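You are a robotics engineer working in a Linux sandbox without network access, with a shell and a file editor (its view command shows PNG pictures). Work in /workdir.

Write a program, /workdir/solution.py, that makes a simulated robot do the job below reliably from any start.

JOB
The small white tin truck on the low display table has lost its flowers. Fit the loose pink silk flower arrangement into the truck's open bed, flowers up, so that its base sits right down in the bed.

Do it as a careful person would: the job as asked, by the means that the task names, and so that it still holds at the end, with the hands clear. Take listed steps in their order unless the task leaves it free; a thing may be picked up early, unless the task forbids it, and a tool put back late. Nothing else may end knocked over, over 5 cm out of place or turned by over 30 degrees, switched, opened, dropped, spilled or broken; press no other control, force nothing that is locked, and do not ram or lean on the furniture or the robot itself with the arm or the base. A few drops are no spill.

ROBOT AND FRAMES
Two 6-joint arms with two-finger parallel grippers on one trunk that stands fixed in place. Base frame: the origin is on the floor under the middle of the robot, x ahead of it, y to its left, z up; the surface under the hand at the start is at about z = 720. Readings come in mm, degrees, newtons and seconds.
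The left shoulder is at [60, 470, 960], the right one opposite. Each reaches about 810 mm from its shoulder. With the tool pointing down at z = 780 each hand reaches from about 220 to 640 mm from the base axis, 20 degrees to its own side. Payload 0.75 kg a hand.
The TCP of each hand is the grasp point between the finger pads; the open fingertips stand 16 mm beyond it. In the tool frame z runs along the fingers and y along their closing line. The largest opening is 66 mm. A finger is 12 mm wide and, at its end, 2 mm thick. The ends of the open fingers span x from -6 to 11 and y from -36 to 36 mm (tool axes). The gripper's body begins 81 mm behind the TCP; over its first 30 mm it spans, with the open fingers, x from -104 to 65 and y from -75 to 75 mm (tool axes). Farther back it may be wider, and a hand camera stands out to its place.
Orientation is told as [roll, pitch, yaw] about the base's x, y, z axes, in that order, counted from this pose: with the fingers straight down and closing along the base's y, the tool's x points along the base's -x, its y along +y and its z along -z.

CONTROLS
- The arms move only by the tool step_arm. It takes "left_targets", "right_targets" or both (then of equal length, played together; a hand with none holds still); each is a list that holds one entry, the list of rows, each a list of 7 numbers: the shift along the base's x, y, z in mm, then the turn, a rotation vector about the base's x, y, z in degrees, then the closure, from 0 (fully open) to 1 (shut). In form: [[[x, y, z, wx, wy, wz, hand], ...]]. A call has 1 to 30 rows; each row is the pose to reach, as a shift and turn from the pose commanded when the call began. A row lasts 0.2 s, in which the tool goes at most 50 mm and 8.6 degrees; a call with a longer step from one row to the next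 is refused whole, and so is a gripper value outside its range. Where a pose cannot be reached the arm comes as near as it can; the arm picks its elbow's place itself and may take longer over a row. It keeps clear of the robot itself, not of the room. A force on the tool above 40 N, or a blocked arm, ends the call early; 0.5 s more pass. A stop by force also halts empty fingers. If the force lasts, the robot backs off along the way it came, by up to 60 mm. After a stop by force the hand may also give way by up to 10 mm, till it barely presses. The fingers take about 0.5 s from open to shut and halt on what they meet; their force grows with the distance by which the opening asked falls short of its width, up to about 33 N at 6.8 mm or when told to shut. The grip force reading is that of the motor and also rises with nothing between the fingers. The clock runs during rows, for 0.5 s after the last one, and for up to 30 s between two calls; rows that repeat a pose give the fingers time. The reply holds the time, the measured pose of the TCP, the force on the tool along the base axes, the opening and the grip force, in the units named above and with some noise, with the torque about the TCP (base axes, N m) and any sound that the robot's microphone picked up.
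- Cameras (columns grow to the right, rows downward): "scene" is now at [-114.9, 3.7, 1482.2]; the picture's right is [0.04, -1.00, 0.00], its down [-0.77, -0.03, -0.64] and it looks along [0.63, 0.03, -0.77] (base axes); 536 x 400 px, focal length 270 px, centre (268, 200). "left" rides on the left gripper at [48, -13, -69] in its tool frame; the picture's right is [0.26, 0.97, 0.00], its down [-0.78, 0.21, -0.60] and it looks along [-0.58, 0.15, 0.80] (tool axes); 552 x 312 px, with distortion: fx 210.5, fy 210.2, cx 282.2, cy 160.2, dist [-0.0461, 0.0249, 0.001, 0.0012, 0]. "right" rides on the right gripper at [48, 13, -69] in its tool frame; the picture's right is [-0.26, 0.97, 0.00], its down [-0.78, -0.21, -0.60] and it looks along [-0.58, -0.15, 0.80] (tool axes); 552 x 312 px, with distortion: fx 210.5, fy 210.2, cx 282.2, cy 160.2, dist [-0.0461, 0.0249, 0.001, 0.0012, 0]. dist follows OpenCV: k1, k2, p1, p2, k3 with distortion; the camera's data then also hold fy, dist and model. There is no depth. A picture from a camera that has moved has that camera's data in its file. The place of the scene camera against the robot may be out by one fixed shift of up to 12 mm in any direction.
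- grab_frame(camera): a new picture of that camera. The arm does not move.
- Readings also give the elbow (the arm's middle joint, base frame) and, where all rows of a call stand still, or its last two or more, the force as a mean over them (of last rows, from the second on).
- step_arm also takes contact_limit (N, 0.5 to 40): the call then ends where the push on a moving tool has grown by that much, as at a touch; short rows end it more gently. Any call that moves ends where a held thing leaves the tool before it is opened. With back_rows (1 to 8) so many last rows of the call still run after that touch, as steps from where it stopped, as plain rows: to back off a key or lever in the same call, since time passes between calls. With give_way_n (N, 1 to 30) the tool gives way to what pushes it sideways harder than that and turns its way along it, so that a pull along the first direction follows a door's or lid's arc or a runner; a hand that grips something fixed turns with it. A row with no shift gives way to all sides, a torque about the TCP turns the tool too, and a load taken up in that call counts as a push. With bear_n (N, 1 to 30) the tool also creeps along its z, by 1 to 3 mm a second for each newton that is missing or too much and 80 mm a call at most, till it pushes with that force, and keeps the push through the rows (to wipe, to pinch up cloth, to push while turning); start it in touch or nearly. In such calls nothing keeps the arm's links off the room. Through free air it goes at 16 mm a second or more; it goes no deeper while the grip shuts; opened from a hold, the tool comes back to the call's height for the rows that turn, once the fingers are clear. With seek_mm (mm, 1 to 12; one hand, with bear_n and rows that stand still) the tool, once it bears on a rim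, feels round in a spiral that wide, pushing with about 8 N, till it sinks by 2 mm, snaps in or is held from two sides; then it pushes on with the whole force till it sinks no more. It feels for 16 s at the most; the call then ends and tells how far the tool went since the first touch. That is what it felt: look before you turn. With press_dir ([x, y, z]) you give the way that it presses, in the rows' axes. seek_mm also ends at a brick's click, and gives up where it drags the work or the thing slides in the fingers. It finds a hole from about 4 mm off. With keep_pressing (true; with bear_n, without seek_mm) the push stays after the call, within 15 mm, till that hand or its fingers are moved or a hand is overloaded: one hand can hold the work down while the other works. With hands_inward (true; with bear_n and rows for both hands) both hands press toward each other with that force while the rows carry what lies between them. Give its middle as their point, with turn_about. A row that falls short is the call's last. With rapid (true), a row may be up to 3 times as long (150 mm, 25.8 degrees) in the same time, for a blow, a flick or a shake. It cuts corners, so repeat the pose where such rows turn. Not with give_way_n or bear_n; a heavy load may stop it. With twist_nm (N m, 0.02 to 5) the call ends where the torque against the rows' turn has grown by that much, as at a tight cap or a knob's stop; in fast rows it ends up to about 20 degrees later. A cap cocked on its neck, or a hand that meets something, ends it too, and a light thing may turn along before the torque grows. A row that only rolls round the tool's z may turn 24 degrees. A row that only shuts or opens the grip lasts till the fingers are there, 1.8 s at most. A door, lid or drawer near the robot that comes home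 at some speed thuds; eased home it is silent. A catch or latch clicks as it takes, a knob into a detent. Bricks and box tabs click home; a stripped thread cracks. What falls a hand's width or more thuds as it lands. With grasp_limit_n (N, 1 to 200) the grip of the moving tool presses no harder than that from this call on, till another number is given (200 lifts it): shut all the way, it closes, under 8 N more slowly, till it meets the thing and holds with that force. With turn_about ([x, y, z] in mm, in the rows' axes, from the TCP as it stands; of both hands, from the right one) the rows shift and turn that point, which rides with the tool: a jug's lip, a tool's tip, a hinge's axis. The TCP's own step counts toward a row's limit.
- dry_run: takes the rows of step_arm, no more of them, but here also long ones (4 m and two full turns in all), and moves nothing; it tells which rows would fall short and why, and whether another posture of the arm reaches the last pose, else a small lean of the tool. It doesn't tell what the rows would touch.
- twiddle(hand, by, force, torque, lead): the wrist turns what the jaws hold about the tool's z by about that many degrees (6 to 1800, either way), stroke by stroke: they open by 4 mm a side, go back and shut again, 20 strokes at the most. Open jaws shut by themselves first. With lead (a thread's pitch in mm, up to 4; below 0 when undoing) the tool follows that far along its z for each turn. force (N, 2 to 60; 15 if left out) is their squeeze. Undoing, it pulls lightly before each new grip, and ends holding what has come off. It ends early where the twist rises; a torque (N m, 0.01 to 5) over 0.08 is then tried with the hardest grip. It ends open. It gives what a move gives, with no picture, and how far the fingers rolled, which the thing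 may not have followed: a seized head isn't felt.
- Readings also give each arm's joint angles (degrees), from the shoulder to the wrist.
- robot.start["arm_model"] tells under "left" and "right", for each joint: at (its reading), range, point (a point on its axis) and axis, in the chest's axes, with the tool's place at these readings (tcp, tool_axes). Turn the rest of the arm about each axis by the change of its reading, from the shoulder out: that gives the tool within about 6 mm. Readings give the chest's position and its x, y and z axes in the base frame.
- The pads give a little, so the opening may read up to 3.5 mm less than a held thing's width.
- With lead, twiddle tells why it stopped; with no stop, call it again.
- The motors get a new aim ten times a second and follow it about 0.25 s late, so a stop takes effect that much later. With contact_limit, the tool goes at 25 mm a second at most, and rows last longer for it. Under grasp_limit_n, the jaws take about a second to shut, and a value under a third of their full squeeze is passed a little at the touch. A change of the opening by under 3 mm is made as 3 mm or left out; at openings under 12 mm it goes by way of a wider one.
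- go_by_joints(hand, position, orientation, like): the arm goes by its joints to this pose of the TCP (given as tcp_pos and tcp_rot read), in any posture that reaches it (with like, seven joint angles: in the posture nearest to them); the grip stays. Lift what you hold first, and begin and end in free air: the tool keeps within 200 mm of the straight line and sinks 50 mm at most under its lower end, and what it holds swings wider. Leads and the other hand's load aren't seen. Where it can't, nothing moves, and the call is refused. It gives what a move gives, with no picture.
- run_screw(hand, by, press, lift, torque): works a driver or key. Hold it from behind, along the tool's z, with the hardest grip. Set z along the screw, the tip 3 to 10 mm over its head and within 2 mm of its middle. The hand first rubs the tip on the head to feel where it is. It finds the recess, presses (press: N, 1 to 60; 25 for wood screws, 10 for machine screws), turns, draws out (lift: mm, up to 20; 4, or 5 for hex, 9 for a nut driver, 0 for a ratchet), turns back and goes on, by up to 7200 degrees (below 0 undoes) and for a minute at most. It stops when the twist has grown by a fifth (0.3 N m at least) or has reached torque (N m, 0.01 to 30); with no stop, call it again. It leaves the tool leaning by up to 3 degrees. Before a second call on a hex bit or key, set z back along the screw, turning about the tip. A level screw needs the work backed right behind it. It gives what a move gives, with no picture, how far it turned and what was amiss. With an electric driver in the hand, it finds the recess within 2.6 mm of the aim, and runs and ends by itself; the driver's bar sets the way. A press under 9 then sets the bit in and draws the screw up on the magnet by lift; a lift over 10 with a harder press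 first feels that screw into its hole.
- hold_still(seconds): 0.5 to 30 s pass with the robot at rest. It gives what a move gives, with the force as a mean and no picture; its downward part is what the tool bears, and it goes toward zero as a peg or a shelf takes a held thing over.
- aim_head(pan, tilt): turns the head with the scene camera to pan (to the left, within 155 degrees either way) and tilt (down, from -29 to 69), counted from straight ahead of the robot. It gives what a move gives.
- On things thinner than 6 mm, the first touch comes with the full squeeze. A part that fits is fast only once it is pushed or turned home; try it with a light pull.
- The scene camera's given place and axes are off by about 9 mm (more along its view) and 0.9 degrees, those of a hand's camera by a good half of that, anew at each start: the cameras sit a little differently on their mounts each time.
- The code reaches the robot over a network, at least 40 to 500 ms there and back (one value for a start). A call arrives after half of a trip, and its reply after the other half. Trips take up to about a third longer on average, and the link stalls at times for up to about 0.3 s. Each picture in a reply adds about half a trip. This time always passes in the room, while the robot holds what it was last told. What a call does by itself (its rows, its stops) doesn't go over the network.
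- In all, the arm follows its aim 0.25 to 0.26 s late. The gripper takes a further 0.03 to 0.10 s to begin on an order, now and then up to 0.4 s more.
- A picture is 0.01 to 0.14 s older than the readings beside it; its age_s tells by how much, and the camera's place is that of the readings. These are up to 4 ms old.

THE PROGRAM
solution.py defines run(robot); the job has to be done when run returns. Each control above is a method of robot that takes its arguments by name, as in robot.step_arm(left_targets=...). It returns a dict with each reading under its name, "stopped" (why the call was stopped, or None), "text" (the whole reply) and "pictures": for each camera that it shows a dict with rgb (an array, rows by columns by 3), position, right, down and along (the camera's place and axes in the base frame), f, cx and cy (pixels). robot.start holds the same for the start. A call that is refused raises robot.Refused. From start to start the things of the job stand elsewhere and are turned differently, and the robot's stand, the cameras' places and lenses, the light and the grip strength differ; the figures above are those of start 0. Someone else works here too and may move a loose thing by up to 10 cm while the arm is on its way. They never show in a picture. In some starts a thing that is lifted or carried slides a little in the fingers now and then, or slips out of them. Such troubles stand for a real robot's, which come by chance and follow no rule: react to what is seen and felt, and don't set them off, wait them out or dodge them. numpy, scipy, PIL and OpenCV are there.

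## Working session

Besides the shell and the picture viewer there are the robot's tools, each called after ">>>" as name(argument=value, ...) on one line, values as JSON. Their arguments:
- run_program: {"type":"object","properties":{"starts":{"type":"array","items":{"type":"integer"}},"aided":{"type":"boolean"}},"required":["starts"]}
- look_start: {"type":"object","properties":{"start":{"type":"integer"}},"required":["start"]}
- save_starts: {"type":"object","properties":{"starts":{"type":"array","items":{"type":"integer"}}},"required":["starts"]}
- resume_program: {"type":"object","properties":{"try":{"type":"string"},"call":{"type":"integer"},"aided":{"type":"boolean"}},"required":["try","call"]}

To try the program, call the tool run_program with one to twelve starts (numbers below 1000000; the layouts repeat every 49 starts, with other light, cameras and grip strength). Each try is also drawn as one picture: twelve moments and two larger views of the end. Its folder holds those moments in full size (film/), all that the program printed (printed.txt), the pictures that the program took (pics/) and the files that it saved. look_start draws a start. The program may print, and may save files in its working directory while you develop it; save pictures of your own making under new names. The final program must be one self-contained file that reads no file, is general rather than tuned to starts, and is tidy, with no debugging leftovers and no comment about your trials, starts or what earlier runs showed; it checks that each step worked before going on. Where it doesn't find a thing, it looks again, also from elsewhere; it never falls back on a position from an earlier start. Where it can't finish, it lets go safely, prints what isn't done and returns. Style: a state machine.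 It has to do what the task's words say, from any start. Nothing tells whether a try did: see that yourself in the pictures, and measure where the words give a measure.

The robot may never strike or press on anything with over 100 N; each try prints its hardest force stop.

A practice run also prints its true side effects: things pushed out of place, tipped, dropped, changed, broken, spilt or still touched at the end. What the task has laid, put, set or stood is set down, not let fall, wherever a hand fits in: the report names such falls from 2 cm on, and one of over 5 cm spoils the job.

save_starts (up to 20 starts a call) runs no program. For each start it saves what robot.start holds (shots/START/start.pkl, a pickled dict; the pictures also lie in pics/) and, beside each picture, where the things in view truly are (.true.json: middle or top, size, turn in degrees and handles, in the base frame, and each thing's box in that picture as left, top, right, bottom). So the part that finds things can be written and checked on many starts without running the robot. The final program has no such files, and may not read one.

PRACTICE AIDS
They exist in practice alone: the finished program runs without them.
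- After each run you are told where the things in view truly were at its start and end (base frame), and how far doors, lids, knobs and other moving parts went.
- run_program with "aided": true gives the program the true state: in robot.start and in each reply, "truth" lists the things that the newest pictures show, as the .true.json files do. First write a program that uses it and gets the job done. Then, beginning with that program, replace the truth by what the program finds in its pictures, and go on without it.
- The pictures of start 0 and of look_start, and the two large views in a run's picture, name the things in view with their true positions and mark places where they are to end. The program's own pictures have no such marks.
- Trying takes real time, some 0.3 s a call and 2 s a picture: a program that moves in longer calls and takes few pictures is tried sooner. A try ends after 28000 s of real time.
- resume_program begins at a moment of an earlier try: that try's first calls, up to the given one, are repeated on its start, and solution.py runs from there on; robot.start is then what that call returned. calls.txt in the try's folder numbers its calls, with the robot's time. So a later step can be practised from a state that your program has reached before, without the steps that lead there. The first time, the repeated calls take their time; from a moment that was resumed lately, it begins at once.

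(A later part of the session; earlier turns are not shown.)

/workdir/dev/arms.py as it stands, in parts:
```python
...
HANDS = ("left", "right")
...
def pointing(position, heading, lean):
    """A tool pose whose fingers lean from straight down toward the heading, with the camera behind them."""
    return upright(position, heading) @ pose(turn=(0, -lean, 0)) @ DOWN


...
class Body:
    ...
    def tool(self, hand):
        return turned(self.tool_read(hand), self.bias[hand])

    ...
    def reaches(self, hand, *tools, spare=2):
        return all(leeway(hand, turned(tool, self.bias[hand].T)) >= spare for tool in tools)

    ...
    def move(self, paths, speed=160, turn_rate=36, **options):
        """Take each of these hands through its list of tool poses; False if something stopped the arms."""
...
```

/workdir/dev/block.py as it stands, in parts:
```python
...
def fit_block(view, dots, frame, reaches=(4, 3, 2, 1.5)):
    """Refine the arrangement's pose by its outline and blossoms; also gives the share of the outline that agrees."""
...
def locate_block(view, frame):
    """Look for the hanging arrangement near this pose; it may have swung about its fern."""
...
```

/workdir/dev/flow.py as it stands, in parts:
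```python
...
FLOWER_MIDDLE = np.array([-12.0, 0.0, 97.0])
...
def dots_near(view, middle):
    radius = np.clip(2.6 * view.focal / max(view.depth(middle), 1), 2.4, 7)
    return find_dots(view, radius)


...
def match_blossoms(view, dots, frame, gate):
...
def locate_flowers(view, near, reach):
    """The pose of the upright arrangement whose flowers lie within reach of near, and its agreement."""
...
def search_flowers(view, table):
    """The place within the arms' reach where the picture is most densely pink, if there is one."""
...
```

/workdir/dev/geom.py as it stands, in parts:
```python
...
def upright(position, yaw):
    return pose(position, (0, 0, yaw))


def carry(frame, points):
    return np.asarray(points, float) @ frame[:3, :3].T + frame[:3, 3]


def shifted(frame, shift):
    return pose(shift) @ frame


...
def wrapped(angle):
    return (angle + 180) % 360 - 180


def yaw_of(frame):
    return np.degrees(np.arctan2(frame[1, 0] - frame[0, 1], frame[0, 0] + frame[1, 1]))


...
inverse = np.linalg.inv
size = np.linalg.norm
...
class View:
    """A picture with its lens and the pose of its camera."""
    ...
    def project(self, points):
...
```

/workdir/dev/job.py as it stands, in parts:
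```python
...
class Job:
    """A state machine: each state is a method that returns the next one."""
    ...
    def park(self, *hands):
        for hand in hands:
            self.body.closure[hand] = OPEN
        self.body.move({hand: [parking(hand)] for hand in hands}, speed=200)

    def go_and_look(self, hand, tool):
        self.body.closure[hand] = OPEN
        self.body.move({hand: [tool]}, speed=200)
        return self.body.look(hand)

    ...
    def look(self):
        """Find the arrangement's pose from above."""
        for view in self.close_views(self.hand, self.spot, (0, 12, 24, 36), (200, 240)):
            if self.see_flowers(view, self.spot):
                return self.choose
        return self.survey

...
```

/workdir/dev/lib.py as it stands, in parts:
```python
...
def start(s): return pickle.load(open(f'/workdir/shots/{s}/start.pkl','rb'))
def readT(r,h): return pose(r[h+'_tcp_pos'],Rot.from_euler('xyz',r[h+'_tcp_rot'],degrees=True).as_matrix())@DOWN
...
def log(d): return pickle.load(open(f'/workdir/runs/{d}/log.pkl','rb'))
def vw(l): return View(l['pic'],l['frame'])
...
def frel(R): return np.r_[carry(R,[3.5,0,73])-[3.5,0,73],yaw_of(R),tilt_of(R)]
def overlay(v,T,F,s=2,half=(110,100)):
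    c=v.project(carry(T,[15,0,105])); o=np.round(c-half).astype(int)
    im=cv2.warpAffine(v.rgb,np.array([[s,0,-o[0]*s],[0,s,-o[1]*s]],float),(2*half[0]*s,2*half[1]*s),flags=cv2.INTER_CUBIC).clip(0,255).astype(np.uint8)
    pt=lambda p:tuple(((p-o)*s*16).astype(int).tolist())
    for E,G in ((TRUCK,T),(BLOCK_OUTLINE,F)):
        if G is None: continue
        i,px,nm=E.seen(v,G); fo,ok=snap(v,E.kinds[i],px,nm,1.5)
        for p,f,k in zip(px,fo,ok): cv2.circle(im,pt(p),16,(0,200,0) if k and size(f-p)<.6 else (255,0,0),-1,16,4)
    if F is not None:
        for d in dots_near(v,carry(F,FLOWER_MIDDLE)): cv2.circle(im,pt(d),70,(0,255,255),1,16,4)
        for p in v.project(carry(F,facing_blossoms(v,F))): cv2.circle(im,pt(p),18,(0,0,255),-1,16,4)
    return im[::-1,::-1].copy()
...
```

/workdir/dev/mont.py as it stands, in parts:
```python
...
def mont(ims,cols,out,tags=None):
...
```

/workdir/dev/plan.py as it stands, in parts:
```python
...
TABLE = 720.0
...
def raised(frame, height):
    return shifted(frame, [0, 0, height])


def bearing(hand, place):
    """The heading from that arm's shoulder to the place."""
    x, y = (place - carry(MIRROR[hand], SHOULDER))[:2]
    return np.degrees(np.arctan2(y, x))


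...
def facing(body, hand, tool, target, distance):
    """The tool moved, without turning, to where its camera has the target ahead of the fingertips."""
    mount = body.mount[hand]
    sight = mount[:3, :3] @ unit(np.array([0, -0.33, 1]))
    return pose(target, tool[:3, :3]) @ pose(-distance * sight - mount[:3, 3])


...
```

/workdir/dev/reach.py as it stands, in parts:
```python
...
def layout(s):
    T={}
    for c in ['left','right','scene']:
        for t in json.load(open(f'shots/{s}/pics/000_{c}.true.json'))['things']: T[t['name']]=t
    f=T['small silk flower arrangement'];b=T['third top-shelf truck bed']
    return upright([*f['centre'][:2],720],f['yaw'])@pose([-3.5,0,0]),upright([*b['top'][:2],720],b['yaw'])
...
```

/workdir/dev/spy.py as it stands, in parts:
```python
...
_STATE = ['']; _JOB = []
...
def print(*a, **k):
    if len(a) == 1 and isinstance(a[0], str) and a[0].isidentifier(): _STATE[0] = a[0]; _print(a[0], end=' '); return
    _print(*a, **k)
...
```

View /tmp/a.png

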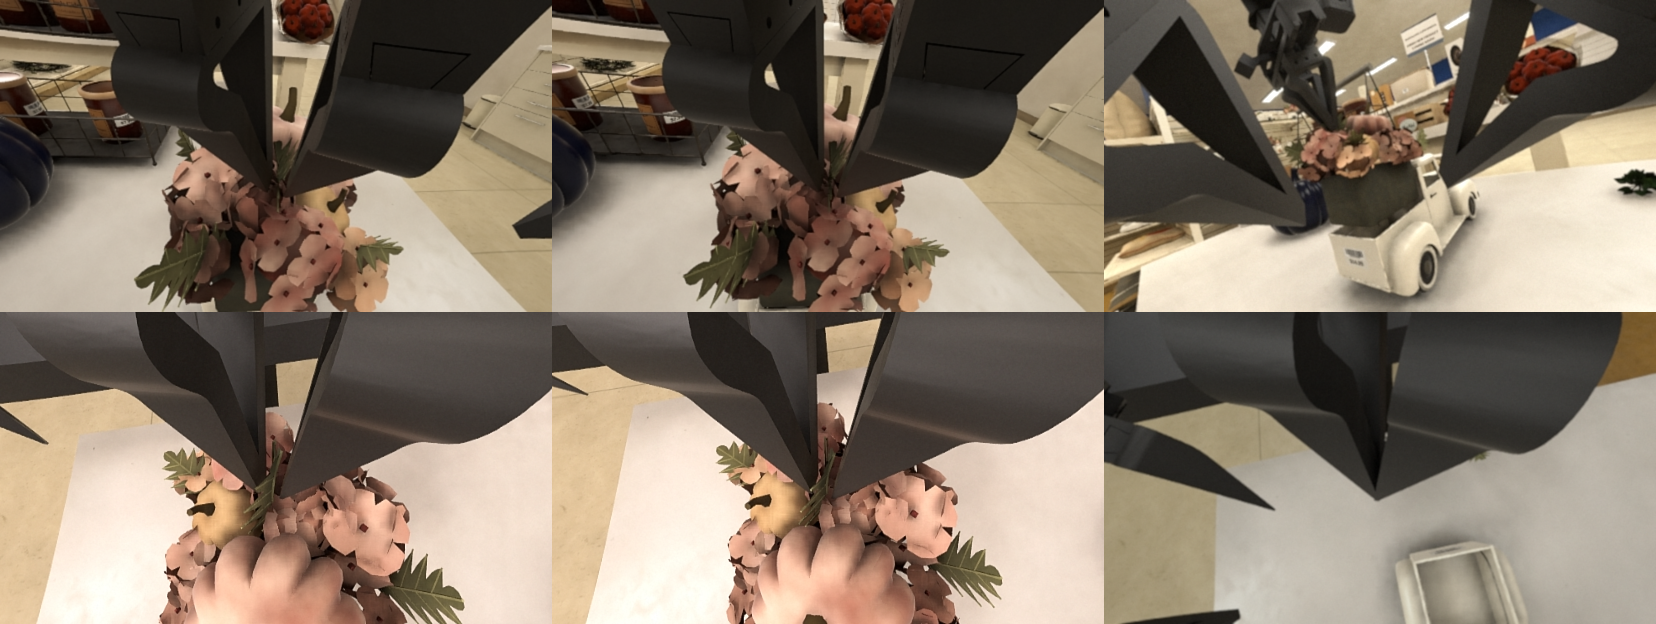

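```bash
cd /workdir; python3 - <<'E'
import sys; sys.path.insert(0,'dev')
from lib import *
for s in range(49):
    F,B=layout(s); r=wrapped(bearing('right',F[:3,3])-yaw_of(F))
    if abs(r)<75 and F[0,3]>400: print(s,F[:2,3].round(),round(yaw_of(F)),round(r),B[:2,3])
M=[]
for s in range(49):
    class R: start=start(s)
    p=R.start['pictures']['left']; M.append([*(inverse(readT(R.start,'left'))@View(p).frame)[:3,3],p['f'],p['cx'],p['cy']])
M=np.array(M); print(M.min(0),M.max(0),M[[2,4]])
E
cat > dev/e12.py <<'E'

def run(robot):
    j = Job(robot); b = j.body; j.park(*HANDS); h = j.hand = 'right'
    j.spot = search_flowers(b.look('scene'), TABLE); j.look(); j.look()
    F = j.flowers; r = bearing(h, j.spot); rel = wrapped(r - yaw_of(F)); _STATE[0] = 'scan'
    swings = [s for s in range(-50, 51, 17) if abs(rel + s - 7) < 85]
    for k, (lean, dist) in enumerate([(28, 200), (44, 200), (55, 250)]):
        for s in swings[::(-1) ** k]:
            T = facing(b, h, pointing([0, 0, 0], r + s + 5 * k, lean), carry(F, [0, 0, 62]), dist); cam = (T @ b.mount[h])[:3, 3]
            if not b.reaches(h, T) or cam[2] < (875 if cam[0] < 290 else 845): continue
            j.go_and_look(h, T)
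    b.move({h: [raised(b.tool(h), 80)]})
E
cd dev; cat geom.py flow.py edge.py block.py truck.py fing.py arms.py plan.py job.py e12.py spy.py > ../solution.py
```

```text
4 [ 409. -212.] -19 56 [467.  50.]
9 [ 456. -150.] 21 18 [517.  50.]
21 [ 471. -144.] -20 58 [467.  50.]
32 [432. -94.] 36 9 [517. 100.]
36 [ 420. -210.] 97 -61 [467.  50.]
38 [ 415. -207.] 26 11 [467.  50.]
46 [ 445. -171.] 11 27 [517. 100.]
48 [ 486. -151.] 58 -21 [517.  50.]
[ 47.6 -13.  -69.  210.5 282.2 160.2] [ 48.1 -12.4 -67.9 210.5 282.2 160.2] [[ 48.1 -12.6 -68.4 210.5 282.2 160.2]
 [ 47.9 -12.7 -68.5 210.5 282.2 160.2]]
```

>>> run_program(starts=[4,21,9,32,36,48])

```text
start 4: the program ran to its end; ended at 62 s after 33 calls; force stops 0; side effects: none; picture: runs/021_start4/film.png
truly, at the start (base frame, mm): small silk flower arrangement middle [412.0, -213.0, 793.0], turned -19.0 degrees; third top-shelf truck bed top [467.0, 50.0, 751.0], turned 0.0 degrees; third top-shelf truck rear wheels middle [458.0, 50.0, 747.0], turned to 0.0 degrees (shut 0.0, open 360.0); small tin truck middle [555.0, 50.0, 804.0], turned 0.0 degrees; boxwood sprig middle [747.0, -227.0, 740.0], turned 0.0 degrees
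truly, at the end (base frame, mm): small silk flower arrangement middle [412.0, -213.0, 793.0], turned -19.0 degrees; third top-shelf truck bed top [467.0, 50.0, 751.0], turned 0.0 degrees; navy ceramic pumpkin middle [578.0, 468.0, 814.0], turned -93.0 degrees; boxwood sprig middle [747.0, -227.0, 740.0], turned 0.0 degrees
truly, parts that move: third top-shelf truck rear wheels turns from 0 (shut) to 360 (open) degrees: 0 at the start, 0 to 0 on the way, 0 at the end; third top-shelf truck front wheels turns from 0 (shut) to 360 (open) degrees: 0 at the start, 0 to 0 on the way, 0 at the end
   #0 scene t=8 
   #1 right t=10 
  flowers 9.5
  at [ 405.7 -213.5  725.8] -13.8 4.9
   #2 right t=13 
  flowers 13.3
  at [ 407.2 -207.6  727.3] -13.9 1.1
   #3 right t=18 
   #4 right t=20 
   #5 right t=22 
   #6 right t=25 
   #7 right t=28 
   #8 right t=30 
   #9 right t=32 
   #10 right t=35 
   #11 right t=45 
   #12 right t=47 
   #13 right t=58 
   #14 right t=60

start 21: the program ran to its end; ended at 63 s after 27 calls; force stops 0; side effects: none; picture: runs/021_start21/film.png
truly, at the start (base frame, mm): small silk flower arrangement middle [474.0, -145.0, 793.0], turned -20.0 degrees; third top-shelf truck bed top [467.0, 50.0, 751.0], turned 0.0 degrees; third top-shelf truck rear wheels middle [458.0, 50.0, 747.0], turned to 0.0 degrees (shut 0.0, open 360.0); small tin truck middle [555.0, 50.0, 804.0], turned 0.0 degrees
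truly, at the end (base frame, mm): small silk flower arrangement middle [474.0, -145.0, 793.0], turned -20.0 degrees; third top-shelf truck bed top [467.0, 50.0, 751.0], turned 0.0 degrees; boxwood sprig middle [747.0, -227.0, 740.0], turned 0.0 degrees; small tin truck middle [555.0, 50.0, 804.0], turned 0.0 degrees; navy ceramic pumpkin middle [578.0, 468.0, 814.0], turned -93.0 degrees
truly, parts that move: third top-shelf truck rear wheels turns from 0 (shut) to 360 (open) degrees: 0 at the start, 0 to 0 on the way, 0 at the end; third top-shelf truck front wheels turns from 0 (shut) to 360 (open) degrees: 0 at the start, 0 to 0 on the way, 0 at the end
   #0 scene t=12 
   #1 right t=15 
  flowers 11.3
  at [ 468.2 -147.7  726.6] -19.5 0.9
   #2 right t=18 
  flowers 12.3
  at [ 467.  -147.   726.2] -19.6 0.7
   #3 right t=23 
   #4 right t=25 
   #5 right t=28 
   #6 right t=31 
   #7 right t=34 
   #8 right t=38 
   #9 right t=48 
   #10 right t=50 
   #11 right t=61

start 9: the program ran to its end; ended at 68 s after 33 calls; force stops 0; side effects: none; picture: runs/021_start9/film.png
truly, at the start (base frame, mm): small silk flower arrangement middle [459.0, -149.0, 793.0], turned 21.0 degrees; third top-shelf truck bed top [517.0, 50.0, 751.0], turned 0.0 degrees; third top-shelf truck rear wheels middle [508.0, 50.0, 747.0], turned to 0.0 degrees (shut 0.0, open 360.0); small tin truck middle [605.0, 50.0, 804.0], turned 0.0 degrees; third top-shelf truck front wheels middle [695.0, 50.0, 747.0], turned to 0.0 degrees (shut 0.0, open 360.0); navy ceramic pumpkin middle [628.0, 468.0, 814.0], turned -93.0 degrees
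truly, at the end (base frame, mm): small silk flower arrangement middle [452.0, -149.0, 793.0], turned 34.0 degrees; third top-shelf truck bed top [517.0, 50.0, 751.0], turned 0.0 degrees; third top-shelf truck rear wheels middle [508.0, 50.0, 747.0], turned to 0.0 degrees (shut 0.0, open 360.0); boxwood sprig middle [797.0, -227.0, 740.0], turned 0.0 degrees; small tin truck middle [605.0, 50.0, 804.0], turned 0.0 degrees; navy ceramic pumpkin middle [628.0, 468.0, 814.0], turned -93.0 degrees
truly, parts that move: third top-shelf truck rear wheels turns from 0 (shut) to 360 (open) degrees: 0 at the start, 0 to 0 on the way, 0 at the end; third top-shelf truck front wheels turns from 0 (shut) to 360 (open) degrees: 0 at the start, 0 to 0 on the way, 0 at the end
   #0 scene t=10 
   #1 right t=12 
  flowers 10.3
  at [ 450.4 -149.3  727. ] 19.1 2.2
   #2 right t=15 
  flowers 12.0
  at [ 450.7 -150.1  728.3] 19.1 0.5
   #3 right t=21 
   #4 right t=23 
   #5 right t=25 
   #6 right t=28 
   #7 right t=31 
   #8 right t=33 
   #9 right t=36 
   #10 right t=39 
   #11 right t=50 
   #12 right t=52 
   #13 right t=63 
   #14 right t=66

start 32: the program ran to its end; ended at 68 s after 33 calls; force stops 0; side effects: none; picture: runs/021_start32/film.png
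truly, at the start (base frame, mm): small silk flower arrangement middle [435.0, -92.0, 793.0], turned 36.0 degrees; third top-shelf truck bed top [517.0, 100.0, 751.0], turned 0.0 degrees; small tin truck middle [605.0, 100.0, 804.0], turned 0.0 degrees
truly, at the end (base frame, mm): small silk flower arrangement middle [433.0, -93.0, 793.0], turned 40.0 degrees; third top-shelf truck bed top [517.0, 100.0, 751.0], turned 0.0 degrees; third top-shelf truck rear wheels middle [508.0, 100.0, 747.0], turned to 0.0 degrees (shut 0.0, open 360.0); boxwood sprig middle [797.0, -177.0, 740.0], turned 0.0 degrees; small tin truck middle [605.0, 100.0, 804.0], turned 0.0 degrees
truly, parts that move: third top-shelf truck front wheels turns from 0 (shut) to 360 (open) degrees: 0 at the start, 0 to 0 on the way, 0 at the end; third top-shelf truck rear wheels turns from 0 (shut) to 360 (open) degrees: 0 at the start, 0 to 0 on the way, 0 at the end
   #0 scene t=9 
   #1 right t=12 
  flowers 11.4
  at [427.1 -92.  724.9] 34.3 1.6
   #2 right t=15 
  flowers 10.5
  at [427.3 -92.7 725.6] 34.3 0.4
   #3 right t=20 
   #4 right t=23 
   #5 right t=25 
   #6 right t=28 
   #7 right t=31 
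   #8 right t=34 
   #9 right t=37 
   #10 right t=39 
   #11 right t=50 
   #12 right t=52 
   #13 right t=63 
   #14 right t=66

start 36: the program ran to its end; ended at 39 s after 21 calls; force stops 0; side effects: none; picture: runs/021_start36/film.png
truly, at the start (base frame, mm): small silk flower arrangement middle [420.0, -207.0, 793.0], turned 97.0 degrees; third top-shelf truck bed top [467.0, 50.0, 751.0], turned 0.0 degrees; third top-shelf truck rear wheels middle [458.0, 50.0, 747.0], turned to 0.0 degrees (shut 0.0, open 360.0); small tin truck middle [555.0, 50.0, 804.0], turned 0.0 degrees
truly, at the end (base frame, mm): small silk flower arrangement middle [420.0, -207.0, 793.0], turned 97.0 degrees; third top-shelf truck bed top [467.0, 50.0, 751.0], turned 0.0 degrees; navy ceramic pumpkin middle [578.0, 468.0, 814.0], turned -93.0 degrees; boxwood sprig middle [747.0, -227.0, 740.0], turned 0.0 degrees
truly, parts that move: third top-shelf truck rear wheels turns from 0 (shut) to 360 (open) degrees: 0 at the start, 0 to 0 on the way, 0 at the end; third top-shelf truck front wheels turns from 0 (shut) to 360 (open) degrees: 0 at the start, 0 to 0 on the way, 0 at the end
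   #0 scene t=11 
   #1 right t=14 
  flowers 12.2
  at [ 418.8 -213.2  726.7] 96.3 0.8
   #2 right t=16 
  flowers 12.8
  at [ 419.6 -214.6  727.1] 96.5 0.7
   #3 right t=20 
   #4 right t=24 
   #5 right t=26 
   #6 right t=29 
   #7 right t=32 
   #8 right t=34 
   #9 right t=36

start 48: the program ran to its end; ended at 73 s after 33 calls; force stops 0; side effects: none; picture: runs/021_start48/film.png
truly, at the start (base frame, mm): small silk flower arrangement middle [488.0, -148.0, 793.0], turned 58.0 degrees; third top-shelf truck bed top [517.0, 50.0, 751.0], turned 0.0 degrees; third top-shelf truck rear wheels middle [508.0, 50.0, 747.0], turned to 0.0 degrees (shut 0.0, open 360.0); small tin truck middle [605.0, 50.0, 804.0], turned 0.0 degrees; navy ceramic pumpkin middle [628.0, 468.0, 814.0], turned -93.0 degrees
truly, at the end (base frame, mm): small silk flower arrangement middle [488.0, -148.0, 793.0], turned 58.0 degrees; third top-shelf truck bed top [517.0, 50.0, 751.0], turned 0.0 degrees; third top-shelf truck rear wheels middle [508.0, 50.0, 747.0], turned to 0.0 degrees (shut 0.0, open 360.0); boxwood sprig middle [797.0, -227.0, 740.0], turned 0.0 degrees; small tin truck middle [605.0, 50.0, 804.0], turned 0.0 degrees; navy ceramic pumpkin middle [628.0, 468.0, 814.0], turned -93.0 degrees
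truly, parts that move: third top-shelf truck rear wheels turns from 0 (shut) to 360 (open) degrees: 0 at the start, 0 to 0 on the way, 0 at the end; third top-shelf truck front wheels turns from 0 (shut) to 360 (open) degrees: 0 at the start, 0 to 0 on the way, 0 at the end
   #0 scene t=13 
   #1 right t=17 
  flowers 10.7
  at [ 483.1 -144.3  725.8] 58.7 5.3
   #2 right t=19 
  flowers 10.7
  at [ 483.  -143.9  727.6] 59.0 0.1
   #3 right t=24 
   #4 right t=27 
   #5 right t=29 
   #6 right t=32 
   #7 right t=35 
   #8 right t=38 
   #9 right t=41 
   #10 right t=44 
   #11 right t=55 
   #12 right t=57 
   #13 right t=68 
   #14 right t=71
```

```bash
cd /workdir; cat > dev/scan.py <<'E'
import sys; sys.path.insert(0,'dev')
from lib import *
W=[];ims=[];tags=[]
for s in (4,21,9,32,36,48):
    L=log(f'021_start{s}'); F0=L[-1]['job']['flowers']
    for i,l in enumerate(L):
        if l['cam']=='scene': continue
        v=vw(l); dots=dots_near(v,carry(F0,FLOWER_MIDDLE)); c=[]
        for yaw in (0,-6,6,13):
            G=F0@upright([0,0,0],yaw)
            if l['tag']=='scan': c.append(locate_block(v,G)[0])
        c.append(locate_flowers(v,carry(F0,FLOWER_MIDDLE),40)[0])
        best=None
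        for F in c:
            if F is None: continue
            F,q=fit_block(v,dots,F,(2,1.5,1.2)); pl,px=match_blossoms(v,dots,F,1.5); d=np.exp(-(size(v.project(carry(F,pl))-px,axis=1)/.9)**2).sum()
            if best is None or d+10*q>best[0]: best=(d+10*q,F,q,d)
        _,F,q,d=best; e=carry(inverse(F),v.eye)-[0,0,80]
        print(s,i,'az%.0f el%.0f'%(np.degrees(np.arctan2(-e[1],-e[0])),np.degrees(np.arctan2(e[2],size(e[:2])))),'%.2f %.1f'%(q,d),end=' | ' if i%4 else '\n')
        W.append((s,i,l['pic'],inverse(F)@v.frame,q,d))
        if i in (9,11,13): ims.append(overlay(v,shifted(F,[0,0,-35]),F,2,(95,85))); tags.append(f'{s} {i}')
pickle.dump(W,open('dev/scan.pkl','wb'))
mont(ims[:16],4,'/tmp/a.png',tags)
E
sed -i 's/for E,G in ((TRUCK,T),(BLOCK_OUTLINE,F)):/for E,G in ((TRUCK,T),(BLOCK_OUTLINE,F))[0 if truck else 1:]:/; s/def overlay(v,T,F,s=2,half=(110,100)):/def overlay(v,T,F,s=2,half=(110,100),truck=True):/' dev/lib.py; sed -i 's/F,2,(95,85)))/F,2,(95,85),False))/' dev/scan.py; python3 dev/scan.py
```

```text
4 1 az48 el81 0.00 8.7 | 4 2 az35 el69 0.00 13.3 | 4 3 az1 el40 0.05 9.1 | 4 4 az16 el41 0.02 9.0
4 5 az35 el41 0.05 8.7 | 4 6 az51 el41 0.44 6.4 | 4 7 az68 el42 0.50 7.8 | 4 8 az84 el42 0.46 10.1
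4 9 az92 el26 0.28 8.1 | 4 10 az75 el27 0.34 9.5 | 4 11 az25 el25 0.00 5.9 | 4 12 az8 el23 0.02 4.7
4 13 az80 el16 0.71 7.8 | 4 14 az97 el16 0.88 4.1 | 21 1 az39 el67 0.00 11.3 | 21 2 az40 el71 0.00 12.3 | 21 3 az3 el39 0.10 8.7 | 21 4 az19 el41 0.02 9.4
21 5 az37 el41 0.07 9.6 | 21 6 az55 el41 0.59 9.8 | 21 7 az70 el40 0.60 10.8 | 21 8 az76 el24 0.88 4.1
21 9 az25 el25 0.22 6.6 | 21 10 az9 el21 0.28 4.3 | 21 11 az80 el14 0.99 3.8 | 9 1 az-18 el70 0.00 10.7 | 9 2 az4 el70 0.00 12.0 | 9 3 az-35 el41 0.11 4.8 | 9 4 az-19 el41 0.02 6.2
9 5 az-2 el42 0.16 7.9 | 9 6 az14 el41 0.02 9.0 | 9 7 az31 el41 0.07 9.0 | 9 8 az47 el40 0.45 7.3
9 9 az56 el36 0.69 1.0 | 9 10 az35 el25 0.34 5.4 | 9 11 az-12 el28 0.30 2.0 | 9 12 az-36 el12 0.44 1.6
9 13 az28 el15 0.70 5.4 | 9 14 az46 el14 0.97 3.6 | 32 1 az-2 el75 0.00 9.7 | 32 2 az-3 el70 0.00 10.5 | 32 3 az-46 el41 0.10 5.3 | 32 4 az-28 el42 0.36 5.4
32 5 az-11 el41 0.30 9.5 | 32 6 az6 el40 0.05 10.0 | 32 7 az23 el41 0.00 9.3 | 32 8 az39 el40 0.00 6.8
32 9 az45 el24 0.73 6.9 | 32 10 az28 el25 0.07 7.2 | 32 11 az-21 el24 0.27 6.3 | 32 12 az-39 el24 0.68 4.8
32 13 az32 el24 0.92 1.0 | 32 14 az47 el14 0.97 5.9 | 36 1 az-68 el72 0.00 11.5 | 36 2 az-69 el72 0.00 12.8 | 36 3 az-67 el41 0.62 5.3 | 36 4 az-51 el43 0.26 4.6
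36 5 az-25 el34 0.44 1.0 | 36 6 az-41 el13 0.48 2.1 | 36 7 az-44 el25 0.88 1.1 | 36 8 az-37 el13 0.97 1.0
36 9 az-21 el16 0.47 4.6 | 48 1 az-33 el68 0.00 10.7 | 48 2 az-31 el70 0.00 10.6 | 48 3 az-76 el40 0.02 4.2 | 48 4 az-59 el41 0.47 5.2
48 5 az48 el44 0.15 3.9 | 48 6 az-25 el41 0.15 8.1 | 48 7 az-9 el41 0.26 9.1 | 48 8 az7 el42 0.00 9.6
48 9 az15 el27 0.00 7.3 | 48 10 az-2 el27 0.00 5.1 | 48 11 az-37 el25 0.20 1.0 | 48 12 az28 el22 0.00 4.0
48 13 az55 el12 0.10 2.4 | 48 14 az15 el17 0.20 1.0 | 
```

```bash
cd /workdir; ls; ls dev; wc -l dev/*.py; cat dev/build.sh; ls runs | tail -8
```

```text
dev
pics
runs
shots
solution.py
start0
tab.py
arm0.py
arms.py
ba.pkl
ba.py
ba_obj.pkl
base.py
block.py
box.pkl
boxfit.py
build.sh
cloud.pkl
common.py
crop.py
depth.pkl
dots.pkl
dots.py
dots2.npy
dots2.py
e1.py
e10.py
e11.py
e12.py
e2.py
e3.py
e4.py
e5.py
e6.py
e7.py
e8.py
e9.py
edge.py
fing.py
flow.py
fuse.py
geom.py
job.py
kin.py
lib.py
match.pkl
mont.py
mvs.py
plan.py
reach.py
scan.pkl
scan.py
sfm.py
spy.py
tF.pkl
tP.pkl
tcal.py
tcal2.py
tipres.pkl
tips.pkl
tips.py
tips2.py
truck.py
views.py
    58 dev/arm0.py
   164 dev/arms.py
    72 dev/ba.py
    39 dev/base.py
    39 dev/block.py
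    52 dev/boxfit.py
    12 dev/common.py
     8 dev/crop.py
    49 dev/dots.py
    56 dev/dots2.py
    20 dev/e1.py
    20 dev/e10.py
    21 dev/e11.py
    12 dev/e12.py
    24 dev/e2.py
    26 dev/e3.py
    23 dev/e4.py
    36 dev/e5.py
    30 dev/e6.py
    18 dev/e7.py
    27 dev/e8.py
    16 dev/e9.py
    96 dev/edge.py
    41 dev/fing.py
   127 dev/flow.py
    30 dev/fuse.py
   121 dev/geom.py
   289 dev/job.py
    19 dev/kin.py
    33 dev/lib.py
    16 dev/mont.py
    33 dev/mvs.py
   128 dev/plan.py
    35 dev/reach.py
    23 dev/scan.py
    52 dev/sfm.py
    48 dev/spy.py
    44 dev/tcal.py
    34 dev/tcal2.py
    27 dev/tips.py
    52 dev/tips2.py
    88 dev/truck.py
    11 dev/views.py
  2169 total
cd /workdir/dev; cat geom.py flow.py edge.py block.py truck.py fing.py arms.py plan.py job.py $1 > ../solution.py; python3 -c "import runpy;runpy.run_path('../solution.py')"
020_start4
020_start9
021_start21
021_start32
021_start36
021_start4
021_start48
021_start9
```

```bash
cd /workdir/dev; cat geom.py flow.py
```

```text
import itertools
from collections import Counter, namedtuple

import cv2
import numpy as np
from numpy.lib.stride_tricks import sliding_window_view
from scipy.interpolate import interp1d
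from scipy.ndimage import gaussian_filter1d, map_coordinates
from scipy.optimize import least_squares
from scipy.spatial.transform import Rotation


# ---------------------------------------------------------------- poses (4 x 4, mm, degrees)

def pose(position=(0, 0, 0), turn=(0, 0, 0)):
    """A pose from a position and a rotation vector or matrix."""
    out = np.eye(4)
    out[:3, :3] = turn if np.ndim(turn) == 2 else Rotation.from_rotvec(turn, degrees=True).as_matrix()
    out[:3, 3] = position
    return out


def upright(position, yaw):
    return pose(position, (0, 0, yaw))


def carry(frame, points):
    return np.asarray(points, float) @ frame[:3, :3].T + frame[:3, 3]


def shifted(frame, shift):
    return pose(shift) @ frame


def turned(frame, turn):
    """The pose turned about its own origin by a rotation matrix in the base's axes."""
    return pose(frame[:3, 3], turn @ frame[:3, :3])


def step_between(start, goal):
    """The shift and the rotation vector from one pose to another, as six numbers."""
    turn = Rotation.from_matrix(goal[:3, :3] @ start[:3, :3].T)
    return np.r_[goal[:3, 3] - start[:3, 3], turn.as_rotvec(degrees=True)]


def wrapped(angle):
    return (angle + 180) % 360 - 180


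def yaw_of(frame):
    return np.degrees(np.arctan2(frame[1, 0] - frame[0, 1], frame[0, 0] + frame[1, 1]))


def tilt_of(frame):
    return np.degrees(np.arccos(np.clip(frame[2, 2], -1, 1)))


def unit(vectors):
    return vectors / np.maximum(np.linalg.norm(vectors, axis=-1, keepdims=True), 1e-9)


inverse = np.linalg.inv
size = np.linalg.norm


# ---------------------------------------------------------------- pictures

class View:
    """A picture with its lens and the pose of its camera."""

    def __init__(self, picture, frame=None):
        self.rgb = np.asarray(picture["rgb"], np.float32)
        self.grey = self.rgb.mean(2)
        self.log_grey = np.log(self.grey + 20)
        self.focal = picture["f"]
        self.lens = np.array([[self.focal, 0, picture["cx"]],
                              [0, picture.get("fy", self.focal), picture["cy"]], [0, 0, 1]])
        self.dist = np.array(picture.get("dist", np.zeros(5)), float)
        if frame is None:
            axes = np.array([picture["right"], picture["down"], picture["along"]]).T
            frame = pose(picture["position"], Rotation.from_matrix(axes).as_matrix())
        self.frame = frame
        self.eye = frame[:3, 3]

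    def depth(self, points):
        return (points - self.eye) @ self.frame[:3, 2]

    def project(self, points):
        local = (points - self.eye) @ self.frame[:3, :3]
        x, y = np.moveaxis(np.clip(local[..., :2] / np.maximum(local[..., 2:], 1), -2, 2), -1, 0)
        k1, k2, p1, p2, k3 = self.dist
        r2 = x * x + y * y
        gain = 1 + r2 * (k1 + r2 * (k2 + r2 * k3))
        flat = np.stack([x * gain + 2 * p1 * x * y + p2 * (r2 + 2 * x * x),
                         y * gain + 2 * p2 * x * y + p1 * (r2 + 2 * y * y)], -1)
        return flat * self.lens.diagonal()[:2] + self.lens[:2, 2]

    def rays(self, pixels):
        flat = cv2.undistortPoints(np.reshape(pixels, (-1, 1, 2)).astype(float), self.lens, self.dist)[:, 0]
        return np.c_[flat, np.ones(len(flat))] @ self.frame[:3, :3].T

    def at_height(self, pixels, height):
        """Where the rays through these pixels come down to that height."""
        rays = self.rays(pixels)
        return self.eye + rays * ((height - self.eye[2]) / np.minimum(rays[:, 2:], -1e-3))

    def shows(self, pixels, margin=2):
        limit = np.array(self.rgb.shape[1::-1]) - 1 - margin
        return ((pixels >= margin) & (pixels <= limit)).all(-1)


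def sample(image, pixels):
    return map_coordinates(image, np.moveaxis(pixels[..., ::-1], -1, 0), order=1, mode="nearest")


def blur(image, sigma):
    return cv2.GaussianBlur(image, (0, 0), sigma)


def slopes(image, sigma):
    return [cv2.Sobel(blur(image, sigma), cv2.CV_32F, *way) / 8 for way in ((1, 0), (0, 1))]


# ---------------------------------------------------------------- the flower arrangement
# Its frame: origin under the middle of the block, x along the block toward the end that has no flowers.

BLOCK = np.array([105.0, 71.0, 58.0])
FLOWER_MIDDLE = np.array([-12.0, 0.0, 97.0])
# The dark centre of each blossom: its place, and the way it faces.
BLOSSOMS = np.array([
    [-54.4, -18.6, 103.8, 0.1, -0.4, 0.9], [-12.7, -41.9, 94.7, -0.1, -0.2, 1.0],
    [38.7, 38.1, 100.4, 0.2, 0.0, 1.0], [32.7, -44.4, 88.3, 0.4, -0.1, 0.9],
    [-17.8, 40.2, 102.2, 0.0, 0.3, 1.0], [-49.6, -36.0, 88.8, -0.3, 0.1, 0.9],
    [21.1, 41.9, 93.4, -0.4, 0.4, 0.8], [49.8, 34.1, 92.6, 0.5, -0.1, 0.9],
    [13.6, -52.1, 86.6, 0.1, -0.5, 0.9], [-49.0, -1.2, 107.0, -0.1, -0.7, 0.7],
    [28.8, 29.7, 100.4, 0.2, 0.4, 0.9], [-64.9, 3.6, 106.8, -0.1, 0.4, 0.9],
    [2.2, -36.6, 93.6, 0.2, -0.7, 0.7], [0.1, -48.5, 92.0, 0.3, -0.7, 0.6],
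    [-57.9, 37.0, 88.6, 0.0, 0.7, 0.7], [-56.0, -42.2, 86.5, -0.8, -0.1, 0.6],
    [-71.7, -10.8, 103.7, -0.7, -0.1, 0.7], [42.7, 22.6, 94.7, 0.8, -0.3, 0.5],
    [-69.9, -43.8, 77.4, -0.7, -0.1, 0.7], [-4.7, -55.1, 81.6, 0.2, -0.9, 0.4],
    [-52.5, 48.7, 83.1, -0.1, 0.8, 0.6], [-66.8, 13.5, 91.7, -0.1, 0.9, 0.4],
    [-44.3, -49.4, 71.2, 0.5, -0.9, 0.1], [-68.0, -22.6, 93.1, -0.5, -0.8, 0.4],
    [-58.6, -53.1, 79.1, -0.5, -0.7, 0.5], [-20.0, -45.6, 83.9, -0.4, -0.9, 0.2],
    [29.3, -58.1, 80.2, 0.2, -0.7, 0.7], [-78.4, -0.6, 91.9, -0.9, 0.2, 0.3],
    [-68.6, 39.0, 81.2, -0.8, 0.3, 0.5], [-19.5, 67.8, 85.3, 0.0, 0.9, 0.4],
    [42.7, 47.7, 91.2, 0.4, 0.7, 0.6], [50.4, 37.0, 76.9, 0.9, 0.1, 0.3],
    [38.3, -49.7, 66.2, 0.9, -0.3, 0.3],
])


def find_dots(view, radius):
    """Pixels of small dark red spots that have lighter petals all round at that radius."""
    green = blur(view.rgb[..., 1], max(0.5, 0.22 * radius))
    dip = blur(green, 0.5 * radius) - green
    tint = blur(view.rgb, 0.3 * radius)
    peaks = (dip == cv2.dilate(dip, np.ones((3, 3)))) & (dip > 0.015 * green) & (tint[..., 0] > 1.15 * tint[..., 1])
    rows, cols = np.nonzero(peaks[1:-1, 1:-1])
    pixels = np.c_[cols, rows] + 1.0
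    for axis, step in enumerate(np.eye(2)):
        before, here, after = (sample(dip, pixels.round() + k * step) for k in (-1, 0, 1))
        pixels[:, axis] += np.clip(0.5 * (before - after) / (before - 2 * here + after - 1e-6), -0.49, 0.49)
    angles = np.arange(16) * np.pi / 8
    ring = sample(green, pixels[:, None] + radius * np.c_[np.cos(angles), np.sin(angles)])
    centre = sample(green, pixels)
    rise = ring.min(1) - centre
    return pixels[(rise > 0.03 * (centre + 15)) & (rise > 0.25 * (np.median(ring, 1) - centre))]


def dots_near(view, middle):
    radius = np.clip(2.6 * view.focal / max(view.depth(middle), 1), 2.4, 7)
    return find_dots(view, radius)


def facing_blossoms(view, frame):
    places = carry(frame, BLOSSOMS[:, :3])
    facing = (unit(view.eye - places) * unit(BLOSSOMS[:, 3:] @ frame[:3, :3].T)).sum(1) > 0.35
    return BLOSSOMS[facing & view.shows(view.project(places), 4) & (view.depth(places) > 30), :3]


def match_blossoms(view, dots, frame, gate):
    places = facing_blossoms(view, frame)
    if not len(places) or not len(dots):
        return places[:0], dots[:0]
    gaps = size(view.project(carry(frame, places))[:, None] - dots, axis=2)
    near = gaps.min(1) < gate
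    return places[near], dots[gaps.argmin(1)[near]]


def adjust(frame, pivot, misfit, spread, scale):
    """Robustly move a pose so that misfit(pose), in pixels, gets small; spread is how far it may be off."""
    about = frame @ pose(pivot)
    moved = lambda step: about @ pose(step[:3], step[3:]) @ pose(-pivot)
    step = np.zeros(6)
    for _ in range(4):
        error = misfit(moved(step))
        slope = np.array([misfit(moved(step + 0.01 * way)) - error for way in np.eye(6)]).T / 0.01
        weight = 1 / (scale ** 2 + error ** 2)
        stiffness = 1 / np.square(spread)
        step = step - np.linalg.solve(slope.T * weight @ slope + np.diag(stiffness),
                                      slope.T * weight @ error + stiffness * step)
    return moved(step)


def fit_blossoms(view, dots, frame, gates=(4, 3, 2, 1.5, 1.2)):
    """Refine the arrangement's pose; also gives how well the blossoms agree (about 1 for each)."""
    for gate in gates:
        places, pixels = match_blossoms(view, dots, frame, gate)
        if len(places) < 4:
            return frame, 0.0
        frame = adjust(frame, FLOWER_MIDDLE, lambda f: (view.project(carry(f, places)) - pixels).ravel(),
                       [12, 12, 12, 4, 4, 4], 0.3 * gate)
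    places, pixels = match_blossoms(view, dots, frame, gates[-1])
    error = size(view.project(carry(frame, places)) - pixels, axis=1)
    return frame, np.exp(-(error / 0.9) ** 2).sum()


def locate_flowers(view, near, reach):
    """The pose of the upright arrangement whose flowers lie within reach of near, and its agreement."""
    dots = dots_near(view, near)
    dots = dots[size(view.at_height(dots, near[2]) - near, axis=1) < reach + 90] if len(dots) else dots
    if len(dots) < 6:
        return None, 0.0
    guesses = []
    for yaw, rise in itertools.product(range(0, 360, 4), (-14, 0, 14)):
        frame = upright(near + [0, 0, rise], yaw) @ pose(-FLOWER_MIDDLE)
        places = carry(frame, BLOSSOMS[:, :3])
        places = places[(unit(view.eye - places) * (BLOSSOMS[:, 3:] @ frame[:3, :3].T)).sum(1) > 0.5]
        rays = view.rays(dots)
        hits = view.eye + rays * ((places[:, None, 2:] - view.eye[2]) / np.minimum(rays[:, 2:], -1e-3))
        shifts = (hits - places[:, None])[..., :2].reshape(-1, 2)
        bins = np.arange(-reach, reach + 1, 1.5)
        votes = blur(np.histogram2d(*shifts.T, bins=(bins, bins))[0], 1.2)
        best = np.unravel_index(votes.argmax(), votes.shape)
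        guesses.append((votes.max(), shifted(frame, [*(bins[list(best)] + 0.75), 0])))
    guesses.sort(key=lambda guess: -guess[0])
    return max((fit_blossoms(view, dots, frame) for _, frame in guesses[:12]), key=lambda fit: fit[1])


def search_flowers(view, table):
    """The place within the arms' reach where the picture is most densely pink, if there is one."""
    white = np.median(view.rgb[view.grey >= np.percentile(view.grey, 85)], axis=0)
    red, green, blue = np.moveaxis(np.log(blur(view.rgb, 0.8) / white + 0.05), -1, 0)
    pink = (red - green > 0.13) & (red - green < 0.55) & (green - blue < 0.7 * (red - green)) & (red > -1.6)
    places = np.moveaxis(np.mgrid[150:750:6, -750:750:6, :1], 0, -1)[:, :, 0] + [0, 0, table + 90]
    pixels = view.project(places)
    density = blur(sample(pink.astype(np.float32), pixels) * view.shows(pixels) * (view.depth(places) > 30), 6)
    density[size(places[..., :2], axis=2) > 750] = 0
    return places.reshape(-1, 3)[density.argmax()] if density.max() > 0.38 else None
```

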